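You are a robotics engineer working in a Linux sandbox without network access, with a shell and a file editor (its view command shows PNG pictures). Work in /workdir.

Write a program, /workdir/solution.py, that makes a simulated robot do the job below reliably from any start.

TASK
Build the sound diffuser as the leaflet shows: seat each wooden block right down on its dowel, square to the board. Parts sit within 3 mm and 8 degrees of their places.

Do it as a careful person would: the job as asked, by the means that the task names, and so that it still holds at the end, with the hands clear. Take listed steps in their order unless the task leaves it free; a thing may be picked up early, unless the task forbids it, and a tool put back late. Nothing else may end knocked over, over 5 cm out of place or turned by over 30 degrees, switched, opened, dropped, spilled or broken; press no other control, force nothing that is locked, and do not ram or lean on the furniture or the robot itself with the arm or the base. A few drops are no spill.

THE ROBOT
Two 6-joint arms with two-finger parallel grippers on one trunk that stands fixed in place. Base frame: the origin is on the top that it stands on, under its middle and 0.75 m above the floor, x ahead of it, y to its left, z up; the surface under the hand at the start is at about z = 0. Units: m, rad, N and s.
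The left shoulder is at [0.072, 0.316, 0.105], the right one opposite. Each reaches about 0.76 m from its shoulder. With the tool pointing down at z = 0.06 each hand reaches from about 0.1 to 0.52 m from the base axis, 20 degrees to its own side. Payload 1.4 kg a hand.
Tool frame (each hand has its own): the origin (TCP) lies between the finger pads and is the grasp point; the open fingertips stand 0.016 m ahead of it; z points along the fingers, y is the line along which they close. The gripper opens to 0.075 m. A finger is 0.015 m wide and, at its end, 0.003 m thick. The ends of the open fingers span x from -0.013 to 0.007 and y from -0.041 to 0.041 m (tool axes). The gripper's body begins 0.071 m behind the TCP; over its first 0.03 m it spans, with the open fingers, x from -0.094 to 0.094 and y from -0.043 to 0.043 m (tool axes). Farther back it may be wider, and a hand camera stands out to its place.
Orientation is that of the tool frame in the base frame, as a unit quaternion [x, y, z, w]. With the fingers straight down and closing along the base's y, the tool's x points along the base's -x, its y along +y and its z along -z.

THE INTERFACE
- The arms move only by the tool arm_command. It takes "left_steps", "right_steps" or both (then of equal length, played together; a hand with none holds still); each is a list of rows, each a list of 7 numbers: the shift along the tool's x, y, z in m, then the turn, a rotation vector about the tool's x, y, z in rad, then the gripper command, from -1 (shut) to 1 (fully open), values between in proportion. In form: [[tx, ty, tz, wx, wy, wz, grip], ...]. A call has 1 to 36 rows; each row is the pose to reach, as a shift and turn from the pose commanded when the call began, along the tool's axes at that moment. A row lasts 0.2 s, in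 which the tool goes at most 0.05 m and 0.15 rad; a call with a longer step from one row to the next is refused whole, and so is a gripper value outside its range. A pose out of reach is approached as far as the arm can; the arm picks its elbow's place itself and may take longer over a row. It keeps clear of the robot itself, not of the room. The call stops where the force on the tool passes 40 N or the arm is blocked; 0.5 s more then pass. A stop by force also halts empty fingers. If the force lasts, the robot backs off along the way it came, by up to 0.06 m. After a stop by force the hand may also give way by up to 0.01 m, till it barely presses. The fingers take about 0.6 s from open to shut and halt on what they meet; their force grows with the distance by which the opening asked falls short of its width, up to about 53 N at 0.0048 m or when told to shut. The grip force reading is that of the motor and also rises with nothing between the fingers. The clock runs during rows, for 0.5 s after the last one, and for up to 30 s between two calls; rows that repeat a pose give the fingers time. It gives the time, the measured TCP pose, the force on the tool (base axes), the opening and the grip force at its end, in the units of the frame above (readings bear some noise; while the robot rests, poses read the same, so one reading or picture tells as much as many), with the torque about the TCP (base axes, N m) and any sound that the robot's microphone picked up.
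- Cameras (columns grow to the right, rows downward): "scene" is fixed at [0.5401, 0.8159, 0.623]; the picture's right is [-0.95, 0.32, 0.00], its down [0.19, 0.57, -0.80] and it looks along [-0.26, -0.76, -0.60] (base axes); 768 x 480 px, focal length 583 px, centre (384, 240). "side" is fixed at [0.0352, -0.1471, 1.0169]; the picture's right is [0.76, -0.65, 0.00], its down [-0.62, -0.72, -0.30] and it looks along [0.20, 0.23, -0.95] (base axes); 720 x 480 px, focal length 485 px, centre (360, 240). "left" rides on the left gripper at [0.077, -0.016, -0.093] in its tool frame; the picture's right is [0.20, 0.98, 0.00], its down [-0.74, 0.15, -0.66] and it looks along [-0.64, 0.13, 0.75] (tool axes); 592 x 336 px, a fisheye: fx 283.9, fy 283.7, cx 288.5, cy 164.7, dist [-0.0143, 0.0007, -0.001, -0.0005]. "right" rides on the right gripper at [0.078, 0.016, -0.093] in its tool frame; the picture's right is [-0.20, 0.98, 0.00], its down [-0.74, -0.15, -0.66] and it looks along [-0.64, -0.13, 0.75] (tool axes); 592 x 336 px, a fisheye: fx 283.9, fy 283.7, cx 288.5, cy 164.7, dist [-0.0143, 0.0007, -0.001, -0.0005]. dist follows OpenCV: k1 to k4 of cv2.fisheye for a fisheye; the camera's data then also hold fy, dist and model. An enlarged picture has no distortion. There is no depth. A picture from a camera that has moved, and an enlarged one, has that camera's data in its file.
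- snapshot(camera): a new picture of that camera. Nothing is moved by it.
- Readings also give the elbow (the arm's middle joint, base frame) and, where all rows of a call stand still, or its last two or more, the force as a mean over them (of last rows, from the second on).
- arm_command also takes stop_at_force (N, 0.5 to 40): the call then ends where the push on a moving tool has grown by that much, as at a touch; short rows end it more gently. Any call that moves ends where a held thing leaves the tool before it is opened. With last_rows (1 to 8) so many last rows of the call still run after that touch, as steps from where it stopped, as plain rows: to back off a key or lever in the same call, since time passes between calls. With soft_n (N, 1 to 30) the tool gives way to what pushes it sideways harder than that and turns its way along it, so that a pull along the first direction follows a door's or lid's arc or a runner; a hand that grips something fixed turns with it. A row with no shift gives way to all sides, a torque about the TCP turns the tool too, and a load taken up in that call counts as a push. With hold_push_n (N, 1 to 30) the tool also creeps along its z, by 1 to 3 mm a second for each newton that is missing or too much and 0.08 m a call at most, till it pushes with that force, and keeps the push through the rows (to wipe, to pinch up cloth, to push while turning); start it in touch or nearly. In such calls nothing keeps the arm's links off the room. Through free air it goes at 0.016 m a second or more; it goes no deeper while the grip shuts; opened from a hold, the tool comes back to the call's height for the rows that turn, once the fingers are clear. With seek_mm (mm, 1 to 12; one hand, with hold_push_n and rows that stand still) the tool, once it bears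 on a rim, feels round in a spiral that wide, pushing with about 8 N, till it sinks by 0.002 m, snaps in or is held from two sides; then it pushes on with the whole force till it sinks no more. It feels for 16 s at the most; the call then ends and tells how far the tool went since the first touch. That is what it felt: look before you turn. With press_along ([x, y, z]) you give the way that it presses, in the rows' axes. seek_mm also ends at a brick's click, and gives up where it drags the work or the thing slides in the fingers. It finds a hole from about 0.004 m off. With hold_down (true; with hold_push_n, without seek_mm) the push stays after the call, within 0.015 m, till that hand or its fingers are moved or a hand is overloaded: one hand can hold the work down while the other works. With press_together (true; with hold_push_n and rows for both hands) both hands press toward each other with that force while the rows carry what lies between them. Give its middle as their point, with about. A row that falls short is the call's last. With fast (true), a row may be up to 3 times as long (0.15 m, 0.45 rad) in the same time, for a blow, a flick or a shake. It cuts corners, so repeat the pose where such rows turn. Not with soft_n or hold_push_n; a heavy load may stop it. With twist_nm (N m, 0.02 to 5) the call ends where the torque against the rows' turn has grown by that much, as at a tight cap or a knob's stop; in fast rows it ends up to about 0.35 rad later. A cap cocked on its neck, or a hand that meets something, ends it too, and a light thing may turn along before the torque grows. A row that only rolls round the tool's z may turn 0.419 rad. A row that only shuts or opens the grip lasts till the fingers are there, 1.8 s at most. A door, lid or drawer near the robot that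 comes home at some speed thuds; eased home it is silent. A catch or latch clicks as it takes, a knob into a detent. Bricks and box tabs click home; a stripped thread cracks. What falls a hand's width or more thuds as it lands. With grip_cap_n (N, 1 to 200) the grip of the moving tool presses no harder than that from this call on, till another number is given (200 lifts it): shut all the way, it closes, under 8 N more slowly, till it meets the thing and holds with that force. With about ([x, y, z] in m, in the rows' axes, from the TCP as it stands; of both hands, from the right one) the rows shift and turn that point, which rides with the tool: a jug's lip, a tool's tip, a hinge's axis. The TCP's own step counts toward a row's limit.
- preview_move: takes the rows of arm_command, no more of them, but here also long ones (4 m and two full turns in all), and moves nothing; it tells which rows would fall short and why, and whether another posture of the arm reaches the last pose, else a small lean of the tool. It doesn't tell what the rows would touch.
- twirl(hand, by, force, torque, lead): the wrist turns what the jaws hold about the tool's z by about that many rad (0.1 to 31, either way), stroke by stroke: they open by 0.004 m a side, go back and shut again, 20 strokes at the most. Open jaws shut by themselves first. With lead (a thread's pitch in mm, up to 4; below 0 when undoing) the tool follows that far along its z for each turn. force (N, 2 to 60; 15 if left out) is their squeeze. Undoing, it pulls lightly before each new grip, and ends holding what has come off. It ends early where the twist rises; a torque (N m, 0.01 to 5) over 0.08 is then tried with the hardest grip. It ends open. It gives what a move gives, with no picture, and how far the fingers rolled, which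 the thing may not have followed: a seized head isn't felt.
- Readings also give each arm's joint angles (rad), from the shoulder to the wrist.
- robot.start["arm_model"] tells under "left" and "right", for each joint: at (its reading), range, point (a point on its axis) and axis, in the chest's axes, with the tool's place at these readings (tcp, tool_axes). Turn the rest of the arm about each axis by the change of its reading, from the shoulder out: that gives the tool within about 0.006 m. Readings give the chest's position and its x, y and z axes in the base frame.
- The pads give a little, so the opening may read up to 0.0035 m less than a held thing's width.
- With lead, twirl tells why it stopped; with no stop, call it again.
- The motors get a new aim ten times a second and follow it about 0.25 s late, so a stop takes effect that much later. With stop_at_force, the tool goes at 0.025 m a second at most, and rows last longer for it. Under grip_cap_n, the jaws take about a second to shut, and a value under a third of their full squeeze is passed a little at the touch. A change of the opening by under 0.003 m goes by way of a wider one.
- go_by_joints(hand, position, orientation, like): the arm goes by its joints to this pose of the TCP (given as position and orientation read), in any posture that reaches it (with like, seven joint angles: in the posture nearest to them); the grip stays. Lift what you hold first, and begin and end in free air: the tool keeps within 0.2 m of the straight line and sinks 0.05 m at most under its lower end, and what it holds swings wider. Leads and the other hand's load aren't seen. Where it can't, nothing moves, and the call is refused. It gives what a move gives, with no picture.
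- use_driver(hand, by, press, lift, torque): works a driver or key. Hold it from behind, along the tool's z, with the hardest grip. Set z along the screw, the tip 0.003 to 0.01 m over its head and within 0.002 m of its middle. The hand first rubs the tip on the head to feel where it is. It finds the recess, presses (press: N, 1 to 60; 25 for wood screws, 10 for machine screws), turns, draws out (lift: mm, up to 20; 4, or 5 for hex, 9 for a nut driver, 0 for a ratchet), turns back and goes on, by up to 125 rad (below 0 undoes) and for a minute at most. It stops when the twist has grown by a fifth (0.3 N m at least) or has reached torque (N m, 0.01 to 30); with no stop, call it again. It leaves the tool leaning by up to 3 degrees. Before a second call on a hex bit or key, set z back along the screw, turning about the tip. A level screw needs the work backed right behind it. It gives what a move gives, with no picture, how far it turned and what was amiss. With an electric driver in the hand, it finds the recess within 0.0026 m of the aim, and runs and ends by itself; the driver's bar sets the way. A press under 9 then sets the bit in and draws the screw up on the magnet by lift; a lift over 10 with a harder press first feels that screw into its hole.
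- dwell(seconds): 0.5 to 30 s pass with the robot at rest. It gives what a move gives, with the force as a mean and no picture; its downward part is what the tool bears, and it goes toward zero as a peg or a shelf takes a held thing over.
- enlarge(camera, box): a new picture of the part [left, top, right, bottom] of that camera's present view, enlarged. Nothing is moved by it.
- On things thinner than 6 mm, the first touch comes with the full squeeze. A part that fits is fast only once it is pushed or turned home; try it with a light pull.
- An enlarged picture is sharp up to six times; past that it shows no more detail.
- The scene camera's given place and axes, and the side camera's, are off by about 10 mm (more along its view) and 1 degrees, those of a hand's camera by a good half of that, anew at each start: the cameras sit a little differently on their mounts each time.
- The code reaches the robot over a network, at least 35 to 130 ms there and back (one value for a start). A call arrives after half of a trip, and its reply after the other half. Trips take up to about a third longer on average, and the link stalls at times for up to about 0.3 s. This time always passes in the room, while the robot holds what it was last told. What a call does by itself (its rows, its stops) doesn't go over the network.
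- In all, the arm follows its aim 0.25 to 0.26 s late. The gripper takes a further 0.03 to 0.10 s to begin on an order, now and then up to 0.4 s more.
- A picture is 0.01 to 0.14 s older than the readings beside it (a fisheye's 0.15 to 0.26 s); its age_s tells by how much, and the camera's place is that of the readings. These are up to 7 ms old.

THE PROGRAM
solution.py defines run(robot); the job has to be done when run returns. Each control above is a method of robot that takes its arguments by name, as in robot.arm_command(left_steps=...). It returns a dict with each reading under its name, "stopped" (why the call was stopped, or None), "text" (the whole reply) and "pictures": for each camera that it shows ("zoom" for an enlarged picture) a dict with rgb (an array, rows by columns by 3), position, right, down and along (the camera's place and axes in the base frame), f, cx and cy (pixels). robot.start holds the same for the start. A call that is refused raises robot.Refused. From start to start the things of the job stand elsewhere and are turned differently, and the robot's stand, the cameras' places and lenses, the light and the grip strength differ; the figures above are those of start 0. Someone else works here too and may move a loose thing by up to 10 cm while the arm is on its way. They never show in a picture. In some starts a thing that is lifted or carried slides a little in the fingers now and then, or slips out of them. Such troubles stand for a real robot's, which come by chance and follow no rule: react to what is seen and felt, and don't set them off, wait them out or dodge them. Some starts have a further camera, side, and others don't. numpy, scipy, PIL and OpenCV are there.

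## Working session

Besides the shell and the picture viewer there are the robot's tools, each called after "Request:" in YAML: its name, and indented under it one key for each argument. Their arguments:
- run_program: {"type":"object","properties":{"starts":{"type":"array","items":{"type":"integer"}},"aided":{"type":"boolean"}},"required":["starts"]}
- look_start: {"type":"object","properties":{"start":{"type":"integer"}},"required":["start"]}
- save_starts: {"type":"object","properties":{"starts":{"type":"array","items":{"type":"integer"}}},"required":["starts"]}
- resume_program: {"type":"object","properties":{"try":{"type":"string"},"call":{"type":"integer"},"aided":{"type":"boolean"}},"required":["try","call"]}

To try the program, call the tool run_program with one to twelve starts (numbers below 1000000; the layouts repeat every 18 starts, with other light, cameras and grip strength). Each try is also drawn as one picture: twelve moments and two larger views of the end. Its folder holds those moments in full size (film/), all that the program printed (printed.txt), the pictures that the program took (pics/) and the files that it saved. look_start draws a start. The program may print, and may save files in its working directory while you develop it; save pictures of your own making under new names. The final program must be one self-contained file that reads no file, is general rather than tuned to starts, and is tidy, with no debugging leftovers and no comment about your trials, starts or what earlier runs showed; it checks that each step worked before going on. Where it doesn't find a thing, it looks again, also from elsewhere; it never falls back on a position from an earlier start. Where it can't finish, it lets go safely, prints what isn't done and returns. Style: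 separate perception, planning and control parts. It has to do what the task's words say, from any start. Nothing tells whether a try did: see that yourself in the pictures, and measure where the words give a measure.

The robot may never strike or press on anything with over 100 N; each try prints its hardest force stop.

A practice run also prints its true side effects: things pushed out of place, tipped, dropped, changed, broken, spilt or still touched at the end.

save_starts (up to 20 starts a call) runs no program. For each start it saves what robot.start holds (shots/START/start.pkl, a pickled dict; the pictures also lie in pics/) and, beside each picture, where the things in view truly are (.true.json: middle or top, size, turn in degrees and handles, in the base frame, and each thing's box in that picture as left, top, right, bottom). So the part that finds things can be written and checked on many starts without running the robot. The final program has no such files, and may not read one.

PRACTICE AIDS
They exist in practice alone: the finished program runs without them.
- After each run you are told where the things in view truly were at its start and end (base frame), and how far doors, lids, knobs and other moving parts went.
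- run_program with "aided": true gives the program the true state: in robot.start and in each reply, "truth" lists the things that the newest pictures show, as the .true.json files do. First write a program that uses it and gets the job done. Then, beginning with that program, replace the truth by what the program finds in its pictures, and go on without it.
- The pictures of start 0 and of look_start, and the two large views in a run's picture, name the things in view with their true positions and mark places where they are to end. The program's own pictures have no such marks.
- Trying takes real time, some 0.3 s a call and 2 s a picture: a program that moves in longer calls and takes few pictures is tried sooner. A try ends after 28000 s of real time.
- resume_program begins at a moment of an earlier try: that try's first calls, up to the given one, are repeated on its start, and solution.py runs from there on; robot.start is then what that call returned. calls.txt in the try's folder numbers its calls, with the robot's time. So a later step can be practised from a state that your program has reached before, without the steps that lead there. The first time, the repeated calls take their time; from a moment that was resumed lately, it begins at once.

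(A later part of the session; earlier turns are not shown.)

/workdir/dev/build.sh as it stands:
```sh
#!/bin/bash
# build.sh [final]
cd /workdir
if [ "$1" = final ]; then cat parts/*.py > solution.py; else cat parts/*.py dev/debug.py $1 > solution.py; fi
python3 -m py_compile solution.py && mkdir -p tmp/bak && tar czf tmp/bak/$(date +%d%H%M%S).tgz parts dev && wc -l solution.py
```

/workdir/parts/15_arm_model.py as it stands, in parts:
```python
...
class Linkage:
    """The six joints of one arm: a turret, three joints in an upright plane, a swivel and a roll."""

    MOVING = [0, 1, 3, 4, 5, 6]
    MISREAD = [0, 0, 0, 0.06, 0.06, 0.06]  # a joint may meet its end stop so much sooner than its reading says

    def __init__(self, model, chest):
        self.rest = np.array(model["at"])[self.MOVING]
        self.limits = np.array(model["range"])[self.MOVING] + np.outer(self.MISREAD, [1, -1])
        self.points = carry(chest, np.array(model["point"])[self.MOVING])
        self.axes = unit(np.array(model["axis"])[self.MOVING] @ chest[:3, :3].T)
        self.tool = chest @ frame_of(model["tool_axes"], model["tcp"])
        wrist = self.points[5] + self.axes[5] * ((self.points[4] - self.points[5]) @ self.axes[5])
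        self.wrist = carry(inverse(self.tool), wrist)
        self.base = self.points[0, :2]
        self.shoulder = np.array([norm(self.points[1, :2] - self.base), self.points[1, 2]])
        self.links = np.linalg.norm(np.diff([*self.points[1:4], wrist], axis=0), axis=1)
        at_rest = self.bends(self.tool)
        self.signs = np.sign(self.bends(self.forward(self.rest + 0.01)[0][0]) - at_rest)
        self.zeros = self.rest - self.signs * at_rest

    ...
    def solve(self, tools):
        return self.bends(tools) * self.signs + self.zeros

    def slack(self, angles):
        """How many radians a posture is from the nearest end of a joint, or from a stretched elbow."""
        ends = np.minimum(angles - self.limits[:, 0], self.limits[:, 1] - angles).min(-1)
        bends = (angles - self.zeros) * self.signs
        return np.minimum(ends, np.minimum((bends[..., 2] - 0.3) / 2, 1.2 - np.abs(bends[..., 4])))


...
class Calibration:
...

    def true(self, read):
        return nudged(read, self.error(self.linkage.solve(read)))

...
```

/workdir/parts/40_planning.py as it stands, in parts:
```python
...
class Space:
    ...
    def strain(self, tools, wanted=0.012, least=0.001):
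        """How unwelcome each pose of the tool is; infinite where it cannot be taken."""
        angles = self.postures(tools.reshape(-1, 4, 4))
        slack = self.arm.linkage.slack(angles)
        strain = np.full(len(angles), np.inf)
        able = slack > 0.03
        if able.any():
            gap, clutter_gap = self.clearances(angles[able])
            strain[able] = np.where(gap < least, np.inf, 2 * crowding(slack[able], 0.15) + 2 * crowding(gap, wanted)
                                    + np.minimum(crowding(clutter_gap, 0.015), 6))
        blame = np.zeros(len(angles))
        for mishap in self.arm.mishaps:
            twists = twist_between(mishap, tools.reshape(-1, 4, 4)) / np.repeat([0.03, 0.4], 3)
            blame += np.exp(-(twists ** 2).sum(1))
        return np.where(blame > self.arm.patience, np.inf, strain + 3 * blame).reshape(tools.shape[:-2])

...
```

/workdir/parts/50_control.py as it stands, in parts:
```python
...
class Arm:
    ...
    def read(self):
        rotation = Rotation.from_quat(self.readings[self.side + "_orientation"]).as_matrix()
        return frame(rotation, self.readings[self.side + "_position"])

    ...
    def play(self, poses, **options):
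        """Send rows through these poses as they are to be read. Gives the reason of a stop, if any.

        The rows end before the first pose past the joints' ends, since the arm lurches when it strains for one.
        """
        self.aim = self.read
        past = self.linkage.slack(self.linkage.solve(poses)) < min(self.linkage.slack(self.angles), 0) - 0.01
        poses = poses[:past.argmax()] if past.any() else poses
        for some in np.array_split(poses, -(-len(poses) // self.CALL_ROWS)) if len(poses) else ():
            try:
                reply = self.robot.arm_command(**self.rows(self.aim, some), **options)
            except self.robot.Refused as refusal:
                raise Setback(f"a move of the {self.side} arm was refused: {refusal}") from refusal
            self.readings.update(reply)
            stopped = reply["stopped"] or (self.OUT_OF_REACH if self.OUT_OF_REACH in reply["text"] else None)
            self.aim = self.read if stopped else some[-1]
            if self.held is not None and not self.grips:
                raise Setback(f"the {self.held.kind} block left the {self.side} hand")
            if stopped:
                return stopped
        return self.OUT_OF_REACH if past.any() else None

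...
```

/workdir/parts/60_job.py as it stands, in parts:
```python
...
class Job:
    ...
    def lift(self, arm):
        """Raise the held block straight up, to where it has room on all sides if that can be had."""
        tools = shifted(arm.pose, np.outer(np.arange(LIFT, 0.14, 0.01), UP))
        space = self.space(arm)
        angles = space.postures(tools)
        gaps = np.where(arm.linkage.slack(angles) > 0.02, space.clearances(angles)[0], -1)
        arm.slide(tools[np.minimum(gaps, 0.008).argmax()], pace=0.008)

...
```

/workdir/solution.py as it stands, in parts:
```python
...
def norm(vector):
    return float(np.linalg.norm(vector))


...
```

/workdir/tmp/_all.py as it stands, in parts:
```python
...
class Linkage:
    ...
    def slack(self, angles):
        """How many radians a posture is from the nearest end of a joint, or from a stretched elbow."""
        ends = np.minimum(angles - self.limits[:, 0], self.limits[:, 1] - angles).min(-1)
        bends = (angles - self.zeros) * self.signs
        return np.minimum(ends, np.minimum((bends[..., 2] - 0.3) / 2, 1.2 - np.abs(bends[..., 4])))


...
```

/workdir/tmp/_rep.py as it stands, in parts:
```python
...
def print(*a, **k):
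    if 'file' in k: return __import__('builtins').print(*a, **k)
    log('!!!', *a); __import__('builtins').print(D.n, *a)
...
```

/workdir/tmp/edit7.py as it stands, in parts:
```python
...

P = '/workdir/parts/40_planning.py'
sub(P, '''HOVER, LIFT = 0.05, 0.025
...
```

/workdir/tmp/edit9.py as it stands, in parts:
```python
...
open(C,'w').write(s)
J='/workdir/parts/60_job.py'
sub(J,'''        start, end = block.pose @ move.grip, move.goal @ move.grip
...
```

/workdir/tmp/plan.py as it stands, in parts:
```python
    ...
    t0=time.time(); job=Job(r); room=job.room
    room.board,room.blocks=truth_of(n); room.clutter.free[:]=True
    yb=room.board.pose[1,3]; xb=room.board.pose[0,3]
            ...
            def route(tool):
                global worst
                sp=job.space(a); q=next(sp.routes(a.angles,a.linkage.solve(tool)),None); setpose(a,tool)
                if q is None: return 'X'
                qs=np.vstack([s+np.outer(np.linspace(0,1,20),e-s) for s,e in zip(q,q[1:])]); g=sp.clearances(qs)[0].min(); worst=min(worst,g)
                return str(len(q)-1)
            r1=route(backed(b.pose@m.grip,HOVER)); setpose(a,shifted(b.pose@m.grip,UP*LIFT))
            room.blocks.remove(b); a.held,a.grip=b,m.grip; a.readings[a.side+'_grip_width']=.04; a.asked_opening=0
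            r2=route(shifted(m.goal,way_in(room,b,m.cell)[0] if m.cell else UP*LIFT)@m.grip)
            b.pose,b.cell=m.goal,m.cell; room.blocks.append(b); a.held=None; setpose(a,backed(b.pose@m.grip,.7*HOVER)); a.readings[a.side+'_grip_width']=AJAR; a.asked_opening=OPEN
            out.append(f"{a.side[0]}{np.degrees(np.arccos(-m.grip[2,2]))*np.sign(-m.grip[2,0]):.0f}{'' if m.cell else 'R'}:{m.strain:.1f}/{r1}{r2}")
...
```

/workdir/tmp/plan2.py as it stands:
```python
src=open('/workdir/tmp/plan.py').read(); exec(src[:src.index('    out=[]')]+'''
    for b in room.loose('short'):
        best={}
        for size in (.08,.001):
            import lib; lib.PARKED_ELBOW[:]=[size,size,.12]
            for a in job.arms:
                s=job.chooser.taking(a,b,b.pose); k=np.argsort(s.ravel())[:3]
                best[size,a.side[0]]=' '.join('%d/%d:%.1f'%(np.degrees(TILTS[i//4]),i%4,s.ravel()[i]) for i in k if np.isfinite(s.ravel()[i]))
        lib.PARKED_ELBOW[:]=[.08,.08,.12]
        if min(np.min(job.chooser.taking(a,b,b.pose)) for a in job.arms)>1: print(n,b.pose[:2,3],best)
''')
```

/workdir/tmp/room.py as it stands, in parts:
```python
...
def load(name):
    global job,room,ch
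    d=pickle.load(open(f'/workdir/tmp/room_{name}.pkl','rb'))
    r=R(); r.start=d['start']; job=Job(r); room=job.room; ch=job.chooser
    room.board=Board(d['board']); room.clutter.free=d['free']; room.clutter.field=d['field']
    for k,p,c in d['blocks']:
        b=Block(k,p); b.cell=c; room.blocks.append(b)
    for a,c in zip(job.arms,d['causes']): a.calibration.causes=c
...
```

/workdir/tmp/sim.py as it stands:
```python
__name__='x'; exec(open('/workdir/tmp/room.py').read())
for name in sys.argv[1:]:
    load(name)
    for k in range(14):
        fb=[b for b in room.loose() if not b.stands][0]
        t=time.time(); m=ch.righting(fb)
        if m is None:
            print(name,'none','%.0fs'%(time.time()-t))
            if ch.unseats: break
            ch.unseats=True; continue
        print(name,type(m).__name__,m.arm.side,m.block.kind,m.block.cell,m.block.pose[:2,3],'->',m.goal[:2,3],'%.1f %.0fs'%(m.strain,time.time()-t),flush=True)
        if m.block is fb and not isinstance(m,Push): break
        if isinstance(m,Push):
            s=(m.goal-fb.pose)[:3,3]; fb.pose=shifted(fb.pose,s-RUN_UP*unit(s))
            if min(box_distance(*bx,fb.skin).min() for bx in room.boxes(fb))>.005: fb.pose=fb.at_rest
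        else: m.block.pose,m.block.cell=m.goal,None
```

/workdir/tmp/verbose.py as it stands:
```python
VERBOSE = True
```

```bash
cd /workdir && python3 - <<'E'
def sub(f,a,b):
    s=open(f).read(); assert s.count(a)==1,(f,a,s.count(a)); open(f,'w').write(s.replace(a,b))
sub('parts/50_control.py','min(self.linkage.slack(self.angles), 0) - 0.01','min(self.linkage.slack(self.angles) - 0.002, -0.01)')
E
cat tmp/room.py | head -30; ls runs/*/nopush.pkl tmp/*.pkl tmp/replay/*/nopush.pkl 2>/dev/null
```

```text
import sys; sys.path.insert(0,'/workdir/dev')
from lib import *
class R: pass
def load(name):
    global job,room,ch
    d=pickle.load(open(f'/workdir/tmp/room_{name}.pkl','rb'))
    r=R(); r.start=d['start']; job=Job(r); room=job.room; ch=job.chooser
    room.board=Board(d['board']); room.clutter.free=d['free']; room.clutter.field=d['field']
    for k,p,c in d['blocks']:
        b=Block(k,p); b.cell=c; room.blocks.append(b)
    for a,c in zip(job.arms,d['causes']): a.calibration.causes=c
def show():
    h=(room.clutter.field<=0).sum(2); P=room.clutter.places[:,:,0]; yb=room.board.pose[1,3]
    ix=[i for i in range(P.shape[0]) if .455<P[i,0,0]<.575][::-1]; iy=[j for j in range(P.shape[1]) if yb-.3<P[0,j,1]<yb+.3][::-1]
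    print('y from',P[0,iy[0],1],'board',room.board.pose[:2,3])
    for i in ix: print('%.2f'%P[i,0,0],''.join('%x'%min(h[i,j],15) if h[i,j] else '.' for j in iy))
if __name__=='__main__':
  for name in sys.argv[1:]:
    load(name); show()
    for fb in [b for b in room.loose() if not b.stands]:
        print(fb.pose[:3,3],fb.pose[:3,2])
        def gaps(pose):
            points = carry(pose, box_skin(fb.half))
            return np.array([min(box_distance(*box, points).min() for box in room.boxes(fb)), room.vague_distance(points).min()])
        for s in (1,-1): print(s,' '.join('%d/%d'%tuple(gaps(shifted(fb.pose,np.array([0,s*d,0])))*1000) for d in np.arange(0,.25,.02)))
        print([ch.way_out(fb,w,(0,0)) for w in (room.board.pose @ frame(turn(np.outer(np.arange(8) * np.pi / 4, UP))))[:, :3, 0]])
        t=time.time(); m=ch.righting(fb); print(type(m),time.time()-t)
        if m: print(m.arm.side,m.strain,(fb.pose@m.grip)[:3,2:].T,(m.goal-fb.pose)[:3,3]*1000)
runs/035_start62/nopush.pkl
runs/036_start63/nopush.pkl
tmp/all_d.pkl
tmp/ang.pkl
tmp/boot.pkl
tmp/cands0.pkl
tmp/cands1.pkl
tmp/col.pkl
tmp/ends1.pkl
tmp/ends_032_start96.pkl
tmp/ends_all.pkl
tmp/fall.pkl
tmp/fall2.pkl
tmp/job33.pkl
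tmp/loads.pkl
tmp/postures.pkl
tmp/probe_S.pkl
tmp/replay/034_start62/nopush.pkl
tmp/replay/034_start63/nopush.pkl
tmp/room96.pkl
tmp/room_034_start62.pkl
tmp/room_034_start63.pkl
tmp/room_n62.pkl
tmp/room_n63.pkl
tmp/self.pkl
tmp/self3.pkl
tmp/sl2.pkl
tmp/surv_013_start23.pkl
tmp/surv_013_start24.pkl
tmp/surv_013_start30.pkl
tmp/surv_013_start32.pkl
```

```bash
cd /workdir && export OMP_NUM_THREADS=1; (timeout 500 python3 tmp/sim.py 034_start62 n62 > tmp/s1.txt 2>&1 &  timeout 500 python3 tmp/sim.py 034_start63 n63 > tmp/s2.txt 2>&1; wait); cat tmp/s1.txt tmp/s2.txt; cat tmp/late.py; dev/build.sh tmp/verbose.py
```

```text
Traceback (most recent call last):
  File "/workdir/tmp/sim.py", line 5, in <module>
    fb=[b for b in room.loose() if not b.stands][0]
       ~~~~~~~~~~~~~~~~~~~~~~~~~~~~~~~~~~~~~~~~~^^^
IndexError: list index out of range
Traceback (most recent call last):
  File "/workdir/tmp/sim.py", line 5, in <module>
    fb=[b for b in room.loose() if not b.stands][0]
       ~~~~~~~~~~~~~~~~~~~~~~~~~~~~~~~~~~~~~~~~~^^^
IndexError: list index out of range

_follow = Arm.follow
D.chance = None; D.dropped = []
def follow(arm, postures):
    if D.chance is None: D.chance = np.random.default_rng(int(abs(D.start['right_force'][0] * 10) + D.start['pictures']['scene']['rgb'].sum()))
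    held = arm.held
    if held is not None and D.move.cell is not None and held.length > .07 and D.move.cell not in D.dropped and len(D.dropped) < 4 and (D.move.cell[0] < 2 or D.chance.uniform() < .3) and D.move.cell != (1, 2):
        D.dropped.append(D.move.cell)
        far = D.move.cell[0] == 0
        _play = arm.play
        def play(poses, **o):
            del arm.play
            true = np.array([arm.calibration.true(p) for p in poses]); foot = true @ inverse(arm.grip)
            over = np.flatnonzero(np.abs(carry(inverse(D.job.room.board.pose), foot[:, :3, 3]))[:, :2].max(1) < .125)
            k = int(D.chance.integers(over[0], max(over[0] + 1, len(poses) - 5))) + 1 if len(over) else len(poses) // 2
            arm.play(poses[:max(k - 3, 1)])
            last = poses[max(k - 4, 0):k]
            if far: last = np.array([shifted(p, np.array([.035, 0, .012]) * (i + 1) / len(last)) for i, p in enumerate(last)])
            rows = arm.rows(arm.read, last); r = rows[arm.side + '_steps']
            r[-1][6] = r[max(len(r) - 2, 0)][6] = .35; r += [r[-1][:6] + [.35]] * 2 + [r[-1][:6] + [-1]] * 4
            arm.readings.update(arm.robot.arm_command(**rows, fast=True))
            log('@@@ DROPPED', held.kind, 'from', arm.pose[:3, 3] * 1000)
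            raise Setback('injected drop')
        arm.play = play
    _follow(arm, postures)
Arm.follow = follow
2585 solution.py
```

```bash
cd /workdir && export OMP_NUM_THREADS=1; (timeout 500 python3 tmp/sim.py n62 > tmp/s1.txt 2>&1 &  timeout 500 python3 tmp/sim.py n63 > tmp/s2.txt 2>&1; wait); cat tmp/s1.txt tmp/s2.txt
```

```text
n62 none 3s
n62 Move left longest (0, 2) [0.433 0.118] -> [ 0.28 -0.05] 0.0 8s
n62 Push left longest None [0.507 0.029] -> [ 0.508 -0.027] 2.0 2s
n62 Move left longest None [ 0.508 -0.011] -> [ 0.32 -0.13] 6.1 2s
n63 none 3s
n63 none 2s
```

Request:
run_program:
  starts: [122,115,126]
  aided: true

```text
start 122: the program ran to its end; ended at 729 s after 420 calls; force stops 0; side effects: none; picture: runs/047_start122/film.png
truly, at the start (base frame, m): short wooden block middle [0.17, -0.216, 0.015], turned 89.0 degrees; short wooden block middle [0.175, 0.266, 0.015], turned -76.0 degrees; short wooden block middle [0.243, 0.267, 0.015], turned -96.0 degrees; medium wooden block middle [0.294, -0.102, 0.028], turned -114.0 degrees; medium wooden block middle [0.334, 0.431, 0.028], turned -58.0 degrees; medium wooden block middle [0.297, -0.191, 0.028], turned -21.0 degrees; long wooden block middle [0.227, -0.089, 0.04], turned 71.0 degrees; long wooden block middle [0.473, 0.235, 0.04], turned -87.0 degrees; long wooden block middle [0.405, -0.074, 0.04], turned -119.0 degrees; long wooden block middle [0.337, 0.263, 0.04], turned -115.0 degrees; longest wooden block middle [0.476, 0.3, 0.053], turned -66.0 degrees; longest wooden block middle [0.396, 0.363, 0.053], turned -73.0 degrees; longest wooden block middle [0.472, -0.1, 0.053], turned 90.0 degrees; body sleeve middle [0.45, -0.295, 0.032], turned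 -90.0 degrees; head grille middle [0.41, -0.385, 0.035], turned -90.0 degrees; trim ring middle [0.31, -0.295, 0.005], turned -90.0 degrees
truly, at the end (base frame, m): short wooden block middle [0.349, 0.059, 0.033], turned -180.0 degrees; short wooden block middle [0.308, 0.142, 0.033], turned -90.0 degrees; short wooden block middle [0.391, 0.101, 0.033], turned -180.0 degrees; medium wooden block middle [0.349, 0.142, 0.046], turned -90.0 degrees; medium wooden block middle [0.432, 0.101, 0.046], turned -90.0 degrees; medium wooden block middle [0.308, 0.018, 0.046], turned -90.0 degrees; long wooden block middle [0.308, 0.101, 0.058], turned 90.0 degrees; long wooden block middle [0.391, 0.059, 0.058], turned 0.0 degrees; long wooden block middle [0.349, 0.018, 0.058], turned -90.0 degrees; long wooden block middle [0.432, 0.142, 0.058], turned 90.0 degrees; longest wooden block middle [0.432, 0.059, 0.071], turned -91.0 degrees; longest wooden block middle [0.349, 0.101, 0.071], turned -91.0 degrees; longest wooden block middle [0.391, 0.018, 0.071], turned 90.0 degrees; microphone chassis on its stand middle [0.38, -0.52, 0.056], turned -90.0 degrees; transformer can middle [0.28, -0.385, 0.015], turned -90.0 degrees; head grille middle [0.41, -0.385, 0.035], turned -90.0 degrees
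84 the short block is not where it was
420 All thirteen blocks are seated.

start 115: the program ran to its end; ended at 623 s after 387 calls; force stops 0; side effects: none; picture: runs/047_start115/film.png
truly, at the start (base frame, m): short wooden block middle [0.171, -0.08, 0.015], turned -66.0 degrees; short wooden block middle [0.168, 0.403, 0.015], turned -95.0 degrees; short wooden block middle [0.246, 0.395, 0.015], turned -104.0 degrees; medium wooden block middle [0.27, 0.037, 0.028], turned -79.0 degrees; medium wooden block middle [0.333, 0.529, 0.028], turned -106.0 degrees; medium wooden block middle [0.356, 0.0, 0.028], turned 116.0 degrees; long wooden block middle [0.177, 0.062, 0.04], turned -53.0 degrees; long wooden block middle [0.455, 0.38, 0.04], turned -88.0 degrees; long wooden block middle [0.3, -0.072, 0.04], turned -118.0 degrees; long wooden block middle [0.328, 0.326, 0.04], turned -72.0 degrees; longest wooden block middle [0.537, 0.412, 0.053], turned -71.0 degrees; longest wooden block middle [0.341, 0.414, 0.053], turned -101.0 degrees; longest wooden block middle [0.443, 0.037, 0.053], turned 117.0 degrees; head grille middle [0.41, -0.285, 0.035], turned -90.0 degrees; body sleeve middle [0.45, -0.195, 0.032], turned -90.0 degrees; transformer can middle [0.28, -0.285, 0.015], turned -90.0 degrees
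truly, at the end (base frame, m): short wooden block middle [0.391, 0.201, 0.033], turned 90.0 degrees; short wooden block middle [0.349, 0.159, 0.033], turned 90.0 degrees; short wooden block middle [0.308, 0.242, 0.033], turned 180.0 degrees; medium wooden block middle [0.308, 0.117, 0.046], turned -90.0 degrees; medium wooden block middle [0.432, 0.201, 0.046], turned -90.0 degrees; medium wooden block middle [0.349, 0.242, 0.046], turned 180.0 degrees; long wooden block middle [0.391, 0.159, 0.058], turned 0.0 degrees; long wooden block middle [0.308, 0.201, 0.058], turned -90.0 degrees; long wooden block middle [0.432, 0.242, 0.058], turned -90.0 degrees; long wooden block middle [0.349, 0.118, 0.058], turned -90.0 degrees; longest wooden block middle [0.349, 0.201, 0.071], turned -90.0 degrees; longest wooden block middle [0.391, 0.118, 0.071], turned -90.0 degrees; longest wooden block middle [0.432, 0.159, 0.071], turned 180.0 degrees; microphone chassis on its stand middle [0.38, -0.42, 0.056], turned -90.0 degrees; transformer can middle [0.28, -0.285, 0.015], turned -90.0 degrees; head grille middle [0.41, -0.285, 0.035], turned -90.0 degrees
387 All thirteen blocks are seated.

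start 126: the program ran to its end; ended at 796 s after 490 calls; force stops 0; side effects: none; picture: runs/047_start126/film.png
truly, at the start (base frame, m): short wooden block middle [0.13, -0.08, 0.015], turned 28.0 degrees; short wooden block middle [0.15, 0.382, 0.015], turned -58.0 degrees; short wooden block middle [0.231, 0.303, 0.015], turned -74.0 degrees; medium wooden block middle [0.285, 0.007, 0.028], turned -66.0 degrees; medium wooden block middle [0.231, 0.416, 0.028], turned -122.0 degrees; medium wooden block middle [0.338, -0.084, 0.028], turned -79.0 degrees; long wooden block middle [0.158, 0.217, 0.04], turned -13.0 degrees; long wooden block middle [0.45, 0.333, 0.04], turned -109.0 degrees; long wooden block middle [0.272, -0.085, 0.04], turned -51.0 degrees; long wooden block middle [0.356, 0.326, 0.04], turned -102.0 degrees; longest wooden block middle [0.524, 0.417, 0.053], turned -109.0 degrees; longest wooden block middle [0.456, 0.438, 0.053], turned -109.0 degrees; longest wooden block middle [0.401, 0.017, 0.053], turned -98.0 degrees; head grille middle [0.41, -0.285, 0.035], turned -90.0 degrees; body sleeve middle [0.45, -0.195, 0.032], turned -90.0 degrees; transformer can middle [0.28, -0.285, 0.015], turned -90.0 degrees
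truly, at the end (base frame, m): short wooden block middle [0.391, 0.201, 0.033], turned 90.0 degrees; short wooden block middle [0.308, 0.242, 0.033], turned -180.0 degrees; short wooden block middle [0.349, 0.159, 0.033], turned -90.0 degrees; medium wooden block middle [0.349, 0.242, 0.046], turned -90.0 degrees; medium wooden block middle [0.308, 0.118, 0.046], turned 180.0 degrees; medium wooden block middle [0.432, 0.201, 0.046], turned -90.0 degrees; long wooden block middle [0.308, 0.201, 0.058], turned -89.0 degrees; long wooden block middle [0.349, 0.118, 0.058], turned -90.0 degrees; long wooden block middle [0.391, 0.159, 0.058], turned 0.0 degrees; long wooden block middle [0.432, 0.242, 0.058], turned -179.0 degrees; longest wooden block middle [0.349, 0.201, 0.071], turned -89.0 degrees; longest wooden block middle [0.391, 0.118, 0.071], turned -90.0 degrees; longest wooden block middle [0.432, 0.159, 0.071], turned -90.0 degrees; microphone chassis on its stand middle [0.38, -0.42, 0.056], turned -90.0 degrees; transformer can middle [0.28, -0.285, 0.015], turned -90.0 degrees; head grille middle [0.41, -0.285, 0.035], turned -90.0 degrees
110 the left hand did not get to the short block: out of reach
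115 there is no free way for the left arm
119 there is no free way for the left arm
123 there is no free way for the left arm
134 the medium block left the left hand
490 All thirteen blocks are seated.
```

```bash
cd /workdir && export OMP_NUM_THREADS=1; cat > tmp/sim2.py <<'E'
import sys
mis=eval(sys.argv.pop(1))
src=open('/workdir/tmp/sim.py').read().replace("for name in","Linkage.MISREAD=mis\nfor name in",1)
exec(src)
E
(timeout 500 python3 tmp/sim2.py "[0]*6" n63 > tmp/s1.txt 2>&1 &  timeout 500 python3 tmp/sim2.py "[0,0,0,.06,0,0]" n63 > tmp/s2.txt 2>&1; wait); cat tmp/s1.txt; echo; cat tmp/s2.txt; grep -h mount runs/036_start63/log.txt | cut -c1-150; sed -n '/\[10[0-9] /,/\[13[0-9] /p' runs/047_start126/log.txt | cut -c1-260 | head -60
```

```text
n63 Move left longest None [0.506 0.345] -> [ 0.22 -0.03] 0.5 5s
n63 Move left longest None [0.51  0.408] -> [0.18 0.07] 0.1 5s
n63 Push left long None [0.499 0.126] -> [0.498 0.382] 5.9 3s
n63 Move left long None [0.498 0.366] -> [0.36 0.35] 3.2 2s

n63 none 3s
n63 none 2s
[57 118s] left mount [-3.2  1.3 -6.8] joints [-0.1  0.4 -0.1 -3.5 -0.7  3.9 -0.5  0.2 -1.2 -0.4] base [-11.7   5.6  -0.3] tool [ 0.1 -0.3  0.2]
[57 118s] right mount [ 0.7  1.8 -2.3] joints [ 0.1  0.3  0.4  2.   1.2  0.3 -0.4 -0.1 -1.1  0. ] base [14.4  1.2 -2. ] tool [-0.4  0.1 -0.3]
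[100 202s]    cmd l 3 [0. 0. 0. 0. 0. 0.] {} F [-0.9  0.5  0.4] w 49.3 
[101 203s]    cmd l 5 [ -0.9   0.2 -35.   -0.1   0.    0. ] {} F [-0.4 -1.  -1.4] w 49.3 
[102 203s] look l ok moved [-0.3 -0.4 -0.   0.  -0.  -0. ]  
[102 203s] --- SEATED short@(2, 2) [ 0.1 -0.   0. ] [0.  0.  0.5]
[102 203s] === TAKE left short [149.6 381.8  -0. ] [-0.  -0.  32.4] tilt 20  to (3, 0) strain 3.7 heading -90
[104 209s]    cmd l 21 [  78.     4.1 -117.6  -12.5   -4.1  -32.1] {} F [ 2.9 -0.2  2. ] w 58.3 
[105 213s]    cmd l 20 [ 202.2  -55.6  -16.8   -7.1    2.4 -121.2] {} F [-0.5 -1.   0.1] w 58.3 
[106 218s]    cmd l 20 [ 18.1  52.4  13.9   2.3   3.  -57.2] {} F [0.7 2.1 0.3] w 58.3 
[107 218s] look l ok moved [-0.5  1.   0.7 -0.1 -0.   0.2]  
[108 220s]    cmd l 4 [-1.4  0.8 22.8 -0.1 -0.2 -0.5] {'stop_at_force': 15} F [-1.5  1.9  0.8] w 58.3 
[109 220s] look l ok moved [-0.1  0.2 -0.6  0.1 -0.1  0. ]  
[110 222s]    ### left hand out of reach, approached as far as the arm can: row 3 (row 3: the arm would meet the robot's body; short by 0.01 m and 0.0 rad)
[110 222s]    cmd l 5 [ 0.5  1.6 26.7 -0.3 -0.   0.4] {'stop_at_force': 15} F [-1.   0.9  1.1] w 58.3 
[110 222s] !!! the left hand did not get to the short block: out of reach
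[111 223s]    cmd l 5 [  0.6  -1.3 -34.9   0.   -0.1  -0. ] {} F [-0.7  0.5 -1.4] w 58.3 
[111 223s] === TAKE left short [149.3 381.3  -0. ] [ 0.  -0.  32.5] tilt 20  to (3, 0) strain 6.8 heading -90
[112 223s]    preview left hand would fall short: row 26, 27, 28, 29, 30 (row 26: the arm would meet the robot's body; short by 0.004 m and 0.0 rad; no clear posture reaches the last pose from here; it does with the tool turned by [-0.244, 0.035, -0.07] rad ab
[113 223s]    preview left hand would fall short: row 28, 29, 30 (row 28: the arm would meet the robot's body; short by 0.006 m and 0.0 rad; no clear posture reaches the last pose from here; it does with the tool turned by [-0.244, 0.035, -0.07] rad about the 
[114 223s]    preview left hand would fall short: row 28, 29, 30 (row 28: the arm would meet the robot's body; short by 0.006 m and 0.0 rad; no clear posture reaches the last pose from here; it does with the tool turned by [-0.244, 0.035, -0.07] rad about the 
[115 223s]    preview left hand would fall short: row 28, 29, 30 (row 28: the arm would meet the robot's body; short by 0.003 m and 0.0 rad; no clear posture reaches the last pose from here; it does with the tool turned by [-0.244, 0.035, -0.07] rad about the 
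[115 223s] !!! there is no free way for the left arm
[115 223s] === TAKE left short [149.3 381.3  -0. ] [ 0.  -0.  32.5] tilt 20  to (3, 0) strain 8.2 heading -90
[116 223s]    preview left hand would fall short: row 28, 29, 30 (row 28: the arm would meet the robot's body; short by 0.003 m and 0.0 rad; another posture of the arm reaches the last pose)
[117 223s]    preview left hand would fall short: row 28, 29, 30 (row 28: the arm would meet the robot's body; short by 0.004 m and 0.0 rad; another posture of the arm reaches the last pose)
[118 223s]    preview left hand would fall short: row 29, 30 (row 29: the arm would meet the robot's body; short by 0.02 m and 0.0 rad; another posture of the arm reaches the last pose)
[119 223s]    preview left hand would fall short: row 29, 30 (row 29: the arm would meet the robot's body; short by 0.017 m and 0.0 rad; another posture of the arm reaches the last pose)
[119 223s] !!! there is no free way for the left arm
[119 223s] === TAKE left short [149.3 381.3  -0. ] [ 0.  -0.  32.5] tilt 20  to (3, 0) strain 11.2 heading -90
[120 223s]    preview left hand would fall short: row 28, 29, 30 (row 28: the arm would meet the robot's body; short by 0.003 m and 0.0 rad; another posture of the arm reaches the last pose)
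[121 223s]    preview left hand would fall short: row 28, 29, 30 (row 28: the arm would meet the robot's body; short by 0.004 m and 0.0 rad; another posture of the arm reaches the last pose)
[122 223s]    preview left hand would fall short: row 29, 30 (row 29: the arm would meet the robot's body; short by 0.02 m and 0.0 rad; another posture of the arm reaches the last pose)
[123 223s]    preview left hand would fall short: row 29, 30 (row 29: the arm would meet the robot's body; short by 0.017 m and 0.0 rad; another posture of the arm reaches the last pose)
[123 223s] !!! there is no free way for the left arm
[123 223s] === TAKE left medium [231.1 415.3   0. ] [  0.   0. -32.] tilt 18  to [180. -10.] strain 0.0 heading -90
[125 234s]    cmd l 25 [ 55.7 -65.3  -8.5  -0.9 -31.6  66.8] {} F [-0.9  0.5 -1.1] w 58.3 
[126 234s] look l ok moved [-0.5 -0.  -0.3 -0.5  0.1  0.1]  
[127 236s]    cmd l 4 [-2.1 -0.3 22.7  0.  -0.6  0.2] {'stop_at_force': 15} F [ 0.4 -1.6  2.1] w 58.3 
[128 236s] look l ok moved [ 0.4 -0.8  0.1 -0.   0.  -0.2]  
[129 239s]    cmd l 5 [-0.   3.2 27.8 -0.2 -0.2  0. ] {'stop_at_force': 15} F [ 0.7 -0.7  1.8] w 58.3 
[130 239s] look l ok moved [ 0.1 -0.1 -0.1  0.1 -0.  -0. ]  
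```

```bash
cd /workdir && python3 - <<'E'
def sub(f,a,b,n=1):
    s=open(f).read(); assert s.count(a)==n,(f,a,s.count(a)); open(f,'w').write(s.replace(a,b))
sub('parts/15_arm_model.py','''    MISREAD = [0, 0, 0, 0.06, 0.06, 0.06]  # a joint may meet its end stop so much sooner than its reading says
''','')
sub('parts/15_arm_model.py',' + np.outer(self.MISREAD, [1, -1])','')
sub('parts/15_arm_model.py','''    def true(self, read):
''','''    def slack(self, angles):
        """The lesser slack of a posture as it is read and as it truly is, where the joints meet their stops."""
        return np.minimum(self.linkage.slack(angles), self.linkage.slack(angles + self.causes[:6]))

    def true(self, read):
''')
sub('parts/40_planning.py','self.arm.linkage.slack(','self.arm.calibration.slack(',2)
sub('parts/60_job.py','arm.linkage.slack(','arm.calibration.slack(')
sub('parts/50_control.py','''        past = self.linkage.slack(self.linkage.solve(poses)) < min(self.linkage.slack(self.angles) - 0.002, -0.01)
''','''        least = min(self.calibration.slack(self.angles) - 0.002, 0.005)
        past = self.calibration.slack(self.linkage.solve(poses)) < least
''')
E
export OMP_NUM_THREADS=1; (timeout 500 python3 tmp/sim.py n62 > tmp/s1.txt 2>&1 &  timeout 500 python3 tmp/sim.py n63 > tmp/s2.txt 2>&1; wait); cat tmp/s1.txt tmp/s2.txt
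# all layouts with the worst offsets
sed 's/    room.board,room.blocks=truth_of(n);/    for a in job.arms: a.calibration.causes[3]=.075; a.calibration.causes[5]=.07*(-1)**n\n&/; s/setpose(a,tool)$/setpose(a,a.calibration.read(tool))/; s/a.linkage.solve(tool))/a.linkage.solve(a.calibration.read(tool)))/; s/setpose(a,shifted(b.pose@m.grip,UP\*LIFT))/setpose(a,a.calibration.read(shifted(b.pose@m.grip,UP*LIFT)))/; s/setpose(a,backed(b.pose@m.grip,.7\*HOVER))/setpose(a,a.calibration.read(backed(b.pose@m.grip,.7*HOVER)))/' tmp/plan.py > tmp/plan2.py
for n in $(seq 0 17); do echo $n; done | xargs -P 2 -I{} sh -c 'python3 tmp/plan2.py {} > tmp/plan_new_{}.txt 2>&1'; for n in $(seq 0 17); do cat tmp/plan_new_$n.txt | cut -c1-260; done
```

```text
n62 none 3s
n62 Move left longest (0, 2) [0.433 0.118] -> [ 0.28 -0.05] 0.0 9s
n62 Push left longest None [0.507 0.029] -> [ 0.508 -0.027] 2.0 2s
n62 Move left longest None [ 0.508 -0.011] -> [ 0.32 -0.13] 5.8 2s
n63 Move left longest None [0.506 0.345] -> [ 0.22 -0.03] 0.5 5s
n63 Move left longest None [0.51  0.408] -> [0.18 0.07] 0.1 5s
n63 Push left long None [0.499 0.126] -> [0.498 0.382] 5.9 3s
n63 Move left long None [0.498 0.366] -> [0.36 0.35] 3.2 2s
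0 13 5s gap 12 l18:0.1/12 l18:0.1/22 l-20:3.6/23 l18:0.0/12 l18:0.0/23 r18:0.0/12 l18:0.1/12 l18:0.0/22 l18:0.1/23 l0:1.6/11 l26:0.1/13 l18:0.3/23 l18:0.0/23 171
1 13 4s gap 12 l18:0.1/13 l18:0.1/11 r10:0.2/11 l26:0.1/13 r18:0.0/12 r18:0.0/11 l26:0.1/12 r18:0.0/12 r18:0.1/11 l18:0.0/12 l41:1.1/12 r18:0.3/11 l26:0.1/12 171
2 13 4s gap 9 r18:0.1/11 l18:0.1/11 r18:0.1/11 r26:0.2/11 l26:0.1/13 r18:0.0/12 l26:0.1/12 r18:0.0/13 r18:0.1/11 l18:0.0/12 l41:1.1/22 r18:0.3/11 l26:0.1/12 170
3 13 5s gap 12 l18:0.1/12 l10:0.1/11 l-20:6.9/23 l18:0.1/12 l18:0.0/23 r18:0.1/12 l18:0.0/13 l18:0.0/13 r18:0.1/11 l18:0.0/13 l26:0.1/13 r26:0.5/11 l18:0.0/12 170
4 13 5s gap 12 r26:0.2/13 l10:0.1/11 l18R:0.0/23 l0:1.7/11 l18:0.0/12 l18:0.0/22 r18:0.0/12 l18:0.0/13 l18:0.0/13 l18:0.1/12 r18:0.0/12 l26:0.2/13 r26:0.5/11 l18:0.0/12 171
5 13 5s gap 12 l18:0.1/11 r18:0.2/12 l-20:5.2/12 l18:0.0/12 l26:0.2/23 r34:1.8/12 l18:0.0/13 l18:0.0/13 l18:0.1/13 r18:0.0/13 l26:0.1/13 r26:0.5/12 l18:0.0/12 170
6 13 4s gap 12 l10:0.1/13 r18:0.2/11 l18:0.1/12 l18:0.0/12 l18:0.0/13 r18:0.0/12 l18:0.0/13 l18:0.0/13 l18:0.1/13 r18:0.0/12 l26:0.1/12 r26:0.5/11 l18:0.0/12 170
7 13 5s gap 9 l18:0.1/12 l18:0.1/32 l0:0.6/23 l18:0.0/12 l18:0.0/22 l18:0.0/11 l18:0.1/12 l18:0.0/12 l18:0.1/23 l18:0.0/23 l26:0.1/13 l18:0.3/23 l18:0.0/13 171
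8 13 4s gap 11 l10:2.2/12 l26:0.3/12 l18:0.1/22 l34:0.6/12 l18:0.0/23 r34:0.8/11 l18:0.0/12 l18:0.0/15 r26:0.2/11 l18:0.0/13 l18:0.0/13 r34:1.1/11 l18:0.0/12 170
9 13 4s gap 10 l18:0.1/11 l18:0.1/22 l34:0.8/22 l18:0.0/22 l18:0.0/11 r18:0.0/11 l18:0.0/13 l18:0.0/13 l18:0.1/12 l18:0.0/12 l26:0.8/13 r34:0.9/11 l18:0.0/12 171
10 13 4s gap 10 l18:0.1/11 r18:0.6/12 l0:0.9/12 l18:0.0/12 l18:0.0/23 r18:0.1/13 l18:0.0/12 l18:0.0/13 l18:0.1/13 r18:0.0/12 l34:0.5/13 r26:0.5/11 l18:0.0/12 171
11 13 6s gap 12 r18:0.1/12 l18:0.1/11 l-30R:12.5/22 l18:0.1/22 l18:0.0/12 l0:1.3/13 r18:0.0/12 l18:0.0/13 l18:0.0/13 l18:0.1/23 r18:0.0/13 l26:0.1/13 r26:0.5/12 l18:0.0/12 171
12 13 5s gap 12 l18:0.1/22 l10:0.7/23 l18:0.1/11 l26:0.1/12 l18:0.0/23 r34:0.6/12 l18:0.0/13 l18:0.0/13 r18:0.1/11 l18:0.0/13 l34:0.5/13 r26:0.5/12 l18:0.0/12 172
13 13 4s gap 12 r26:1.4/32 l0:0.6/11 r18:0.1/11 l18:0.0/12 l18:0.0/13 r18:0.0/12 l18:0.0/11 r18:0.0/12 r18:0.1/11 l18:0.0/13 l26:0.1/13 r18:0.3/11 l18:0.1/13 172
14 13 5s gap 7 l10:3.9/23 r10:1.5/12 l18:0.1/12 l18:0.0/12 l18:0.0/33 r18:0.0/11 l18:0.0/12 l34:1.5/13 r18:0.1/11 l18:0.0/13 l26:0.1/13 r26:0.5/11 l18:0.0/12 171
15 13 4s gap 11 r18:0.1/12 r18:0.2/22 l18:0.1/13 r18:0.0/12 l18:0.0/13 r18:0.0/13 r26:0.1/11 r10:0.1/12 r18:0.1/23 r18:0.0/12 r41:1.2/13 r18:0.3/21 l34:1.2/12 171
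16 13 4s gap 12 l0:0.8/11 r18:0.2/13 l10:0.5/13 l26:0.5/13 l18:0.0/23 r18:0.0/12 l18:0.0/13 l18:0.0/13 l18:0.1/12 l18:0.0/13 l26:0.1/13 r26:0.5/12 l18:0.0/12 171
17 13 6s gap 7 l26:0.6/13 l18:0.1/11 r18R:0.0/12 r34:1.0/12 r26:0.3/22 r18:0.0/12 l18:0.0/13 l18:0.1/12 r18:0.0/13 r18:0.1/12 l10:0.1/13 l41:1.1/13 r18:0.3/11 l26:0.1/12 170
```

```bash
cd /workdir && dev/build.sh tmp/verbose.py
```

```text
2589 solution.py
```

Request:
run_program:
  starts: [122,140,158]
  aided: true

```text
start 122: the program ran to its end; ended at 744 s after 427 calls; force stops 0; side effects: none; picture: runs/048_start122/film.png
truly, at the start (base frame, m): short wooden block middle [0.17, -0.216, 0.015], turned 89.0 degrees; short wooden block middle [0.175, 0.266, 0.015], turned -76.0 degrees; short wooden block middle [0.243, 0.267, 0.015], turned -96.0 degrees; medium wooden block middle [0.294, -0.102, 0.028], turned -114.0 degrees; medium wooden block middle [0.334, 0.431, 0.028], turned -58.0 degrees; medium wooden block middle [0.297, -0.191, 0.028], turned -21.0 degrees; long wooden block middle [0.227, -0.089, 0.04], turned 71.0 degrees; long wooden block middle [0.473, 0.235, 0.04], turned -87.0 degrees; long wooden block middle [0.405, -0.074, 0.04], turned -119.0 degrees; long wooden block middle [0.337, 0.263, 0.04], turned -115.0 degrees; longest wooden block middle [0.476, 0.3, 0.053], turned -66.0 degrees; longest wooden block middle [0.396, 0.363, 0.053], turned -73.0 degrees; longest wooden block middle [0.472, -0.1, 0.053], turned 90.0 degrees; body sleeve middle [0.45, -0.295, 0.032], turned -90.0 degrees; head grille middle [0.41, -0.385, 0.035], turned -90.0 degrees; trim ring middle [0.31, -0.295, 0.005], turned -90.0 degrees
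truly, at the end (base frame, m): short wooden block middle [0.35, 0.059, 0.033], turned 180.0 degrees; short wooden block middle [0.309, 0.142, 0.033], turned -90.0 degrees; short wooden block middle [0.391, 0.1, 0.033], turned 180.0 degrees; medium wooden block middle [0.433, 0.1, 0.046], turned -90.0 degrees; medium wooden block middle [0.35, 0.142, 0.046], turned -90.0 degrees; medium wooden block middle [0.309, 0.018, 0.046], turned -89.0 degrees; long wooden block middle [0.433, 0.142, 0.058], turned 90.0 degrees; long wooden block middle [0.35, 0.017, 0.058], turned 1.0 degrees; long wooden block middle [0.308, 0.1, 0.058], turned 1.0 degrees; long wooden block middle [0.391, 0.059, 0.058], turned 180.0 degrees; longest wooden block middle [0.35, 0.1, 0.071], turned -91.0 degrees; longest wooden block middle [0.433, 0.059, 0.071], turned -90.0 degrees; longest wooden block middle [0.392, 0.018, 0.071], turned 90.0 degrees; microphone chassis on its stand middle [0.38, -0.52, 0.056], turned -90.0 degrees; transformer can middle [0.28, -0.385, 0.015], turned -90.0 degrees; head grille middle [0.41, -0.385, 0.035], turned -90.0 degrees
427 All thirteen blocks are seated.

start 140: the program ran to its end; ended at 758 s after 423 calls; force stops 0; side effects: none; picture: runs/048_start140/film.png
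truly, at the start (base frame, m): short wooden block middle [0.17, -0.216, 0.015], turned 89.0 degrees; short wooden block middle [0.175, 0.266, 0.015], turned -76.0 degrees; short wooden block middle [0.243, 0.267, 0.015], turned -96.0 degrees; medium wooden block middle [0.294, -0.102, 0.028], turned -114.0 degrees; medium wooden block middle [0.334, 0.431, 0.028], turned -58.0 degrees; medium wooden block middle [0.297, -0.191, 0.028], turned -21.0 degrees; long wooden block middle [0.227, -0.089, 0.04], turned 71.0 degrees; long wooden block middle [0.473, 0.235, 0.04], turned -87.0 degrees; long wooden block middle [0.405, -0.074, 0.04], turned -119.0 degrees; long wooden block middle [0.337, 0.263, 0.04], turned -115.0 degrees; longest wooden block middle [0.476, 0.3, 0.053], turned -66.0 degrees; longest wooden block middle [0.396, 0.363, 0.053], turned -73.0 degrees; longest wooden block middle [0.472, -0.1, 0.053], turned 90.0 degrees; body sleeve middle [0.45, -0.295, 0.032], turned -90.0 degrees; head grille middle [0.41, -0.385, 0.035], turned -90.0 degrees; trim ring middle [0.31, -0.295, 0.005], turned -90.0 degrees
truly, at the end (base frame, m): short wooden block middle [0.308, 0.142, 0.033], turned -90.0 degrees; short wooden block middle [0.349, 0.059, 0.033], turned 180.0 degrees; short wooden block middle [0.391, 0.101, 0.033], turned -180.0 degrees; medium wooden block middle [0.433, 0.101, 0.046], turned -90.0 degrees; medium wooden block middle [0.349, 0.142, 0.046], turned -90.0 degrees; medium wooden block middle [0.308, 0.018, 0.046], turned -89.0 degrees; long wooden block middle [0.432, 0.142, 0.058], turned 90.0 degrees; long wooden block middle [0.35, 0.018, 0.058], turned 0.0 degrees; long wooden block middle [0.308, 0.101, 0.058], turned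 0.0 degrees; long wooden block middle [0.391, 0.059, 0.058], turned 180.0 degrees; longest wooden block middle [0.349, 0.101, 0.071], turned -90.0 degrees; longest wooden block middle [0.432, 0.059, 0.071], turned -90.0 degrees; longest wooden block middle [0.391, 0.018, 0.071], turned 90.0 degrees; microphone chassis on its stand middle [0.38, -0.52, 0.056], turned -90.0 degrees; transformer can middle [0.28, -0.385, 0.015], turned -90.0 degrees; head grille middle [0.41, -0.385, 0.035], turned -90.0 degrees
423 All thirteen blocks are seated.

start 158: the program ran to its end; ended at 708 s after 414 calls; force stops 0; side effects: none; picture: runs/048_start158/film.png
truly, at the start (base frame, m): short wooden block middle [0.17, -0.216, 0.015], turned 89.0 degrees; short wooden block middle [0.175, 0.266, 0.015], turned -76.0 degrees; short wooden block middle [0.243, 0.267, 0.015], turned -96.0 degrees; medium wooden block middle [0.294, -0.102, 0.028], turned -114.0 degrees; medium wooden block middle [0.334, 0.431, 0.028], turned -58.0 degrees; medium wooden block middle [0.297, -0.191, 0.028], turned -21.0 degrees; long wooden block middle [0.227, -0.089, 0.04], turned 71.0 degrees; long wooden block middle [0.473, 0.235, 0.04], turned -87.0 degrees; long wooden block middle [0.405, -0.074, 0.04], turned -119.0 degrees; long wooden block middle [0.337, 0.263, 0.04], turned -115.0 degrees; longest wooden block middle [0.476, 0.3, 0.053], turned -66.0 degrees; longest wooden block middle [0.396, 0.363, 0.053], turned -73.0 degrees; longest wooden block middle [0.472, -0.1, 0.053], turned 90.0 degrees; body sleeve middle [0.45, -0.295, 0.032], turned -90.0 degrees; head grille middle [0.41, -0.385, 0.035], turned -90.0 degrees; trim ring middle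 [0.31, -0.295, 0.005], turned -90.0 degrees
truly, at the end (base frame, m): short wooden block middle [0.308, 0.142, 0.033], turned -90.0 degrees; short wooden block middle [0.391, 0.101, 0.033], turned 0.0 degrees; short wooden block middle [0.349, 0.059, 0.033], turned -90.0 degrees; medium wooden block middle [0.433, 0.101, 0.046], turned -91.0 degrees; medium wooden block middle [0.349, 0.142, 0.046], turned -90.0 degrees; medium wooden block middle [0.308, 0.018, 0.046], turned -90.0 degrees; long wooden block middle [0.432, 0.142, 0.058], turned 90.0 degrees; long wooden block middle [0.349, 0.018, 0.058], turned 0.0 degrees; long wooden block middle [0.308, 0.101, 0.058], turned 0.0 degrees; long wooden block middle [0.391, 0.059, 0.058], turned 180.0 degrees; longest wooden block middle [0.433, 0.059, 0.071], turned -90.0 degrees; longest wooden block middle [0.349, 0.101, 0.071], turned -91.0 degrees; longest wooden block middle [0.391, 0.018, 0.071], turned 90.0 degrees; microphone chassis on its stand middle [0.38, -0.52, 0.056], turned -90.0 degrees; transformer can middle [0.28, -0.385, 0.015], turned -90.0 degrees; head grille middle [0.41, -0.385, 0.035], turned -90.0 degrees
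414 All thirteen blocks are seated.
```

```bash
cd /workdir && python3 - <<'E'
exec(open('tmp/lag.py').read().split('allv=[]')[0])
for f in sorted(glob.glob('runs/04[78]*/rec.pkl')):
    st,rec=pickle.load(open(f,'rb'))
    rows=[]
    for i,(n,k,r) in enumerate(rec):
        if n=='arm_command':
            h='left' if 'left_steps' in k else 'right'
            rows.append((i+1,norm(r[h+'_force']),norm(r[h+'_torque']),r[h+'_joint angles'][4],abs(r[h+'_joint angles'][6]),r[h+'_joint angles'][3],bool(r['stopped'])))
    a=np.array(rows,float)
    print(f.split('/')[1],'F',a[a[:,1].argsort()[-3:]][:,:2].round(0).tolist(),'T',a[a[:,2].argsort()[-2:]][:,[0,2]].tolist(),'j4',a[:,3].max(),'roll',a[:,4].max(),'elbow',a[:,5].min(),'stops',a[:,6].sum())
E
grep -h "TAKE" runs/048_start122/log.txt | cut -c1-130 | head -5; dev/build.sh final; awk 'length>120{print FILENAME": "FNR": "length}' solution.py; cp solution.py tmp/final_v3.py; md5sum solution.py
```

```text
047_start115 F [[350.0, 9.0], [276.0, 10.0], [133.0, 10.0]] T [[350.0, 0.24166091947189142], [325.0, 0.28460498941515416]] j4 1.353 roll 1.815 elbow 0.859 stops 2.0
047_start122 F [[118.0, 10.0], [246.0, 10.0], [345.0, 10.0]] T [[190.0, 0.3220248437620924], [142.0, 0.3552463933666323]] j4 1.37 roll 1.857 elbow 0.899 stops 0.0
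047_start126 F [[447.0, 10.0], [477.0, 11.0], [271.0, 11.0]] T [[344.0, 0.3641428291206624], [477.0, 0.3869108424430621]] j4 1.435 roll 1.848 elbow 0.977 stops 1.0
048_start122 F [[211.0, 11.0], [240.0, 11.0], [322.0, 22.0]] T [[211.0, 0.36138621999185305], [321.0, 0.3646916505762094]] j4 1.391 roll 1.92 elbow 0.892 stops 2.0
048_start140 F [[325.0, 11.0], [410.0, 11.0], [319.0, 11.0]] T [[295.0, 0.3849675310984031], [410.0, 0.45099889135118726]] j4 1.393 roll 1.932 elbow 0.843 stops 0.0
048_start158 F [[401.0, 10.0], [100.0, 10.0], [75.0, 11.0]] T [[287.0, 0.28354893757515653], [343.0, 0.28913664589601923]] j4 1.403 roll 1.941 elbow 0.805 stops 0.0
[57 116s] === TAKE left short [243.  275.5   0. ] [-0. -0. -6.] tilt 18  to (1, 1) strain 0.1 heading -1
[81 184s] === TAKE left short [ 164.4 -209.1    0. ] [-0.  0. -2.] tilt 47  to (2, 2) strain 2.1 heading -1
[111 229s] === TAKE left short [174.6 274.1   0. ] [ 0.  -0.  14.2] tilt 10  to (3, 0) strain 3.7 heading -91
[134 262s] === TAKE left medium [291.  -95.8   0. ] [ -0.    0.  -24.1] tilt 18  to (0, 1) strain 0.0 heading -1
[165 306s] === TAKE left medium [335.5 440.2  -0. ] [-0.  -0.  32.1] tilt 18  to (2, 0) strain 0.0 heading -1
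2431 solution.py
1afcf780432234a51a2cefdffee63167  solution.py
```

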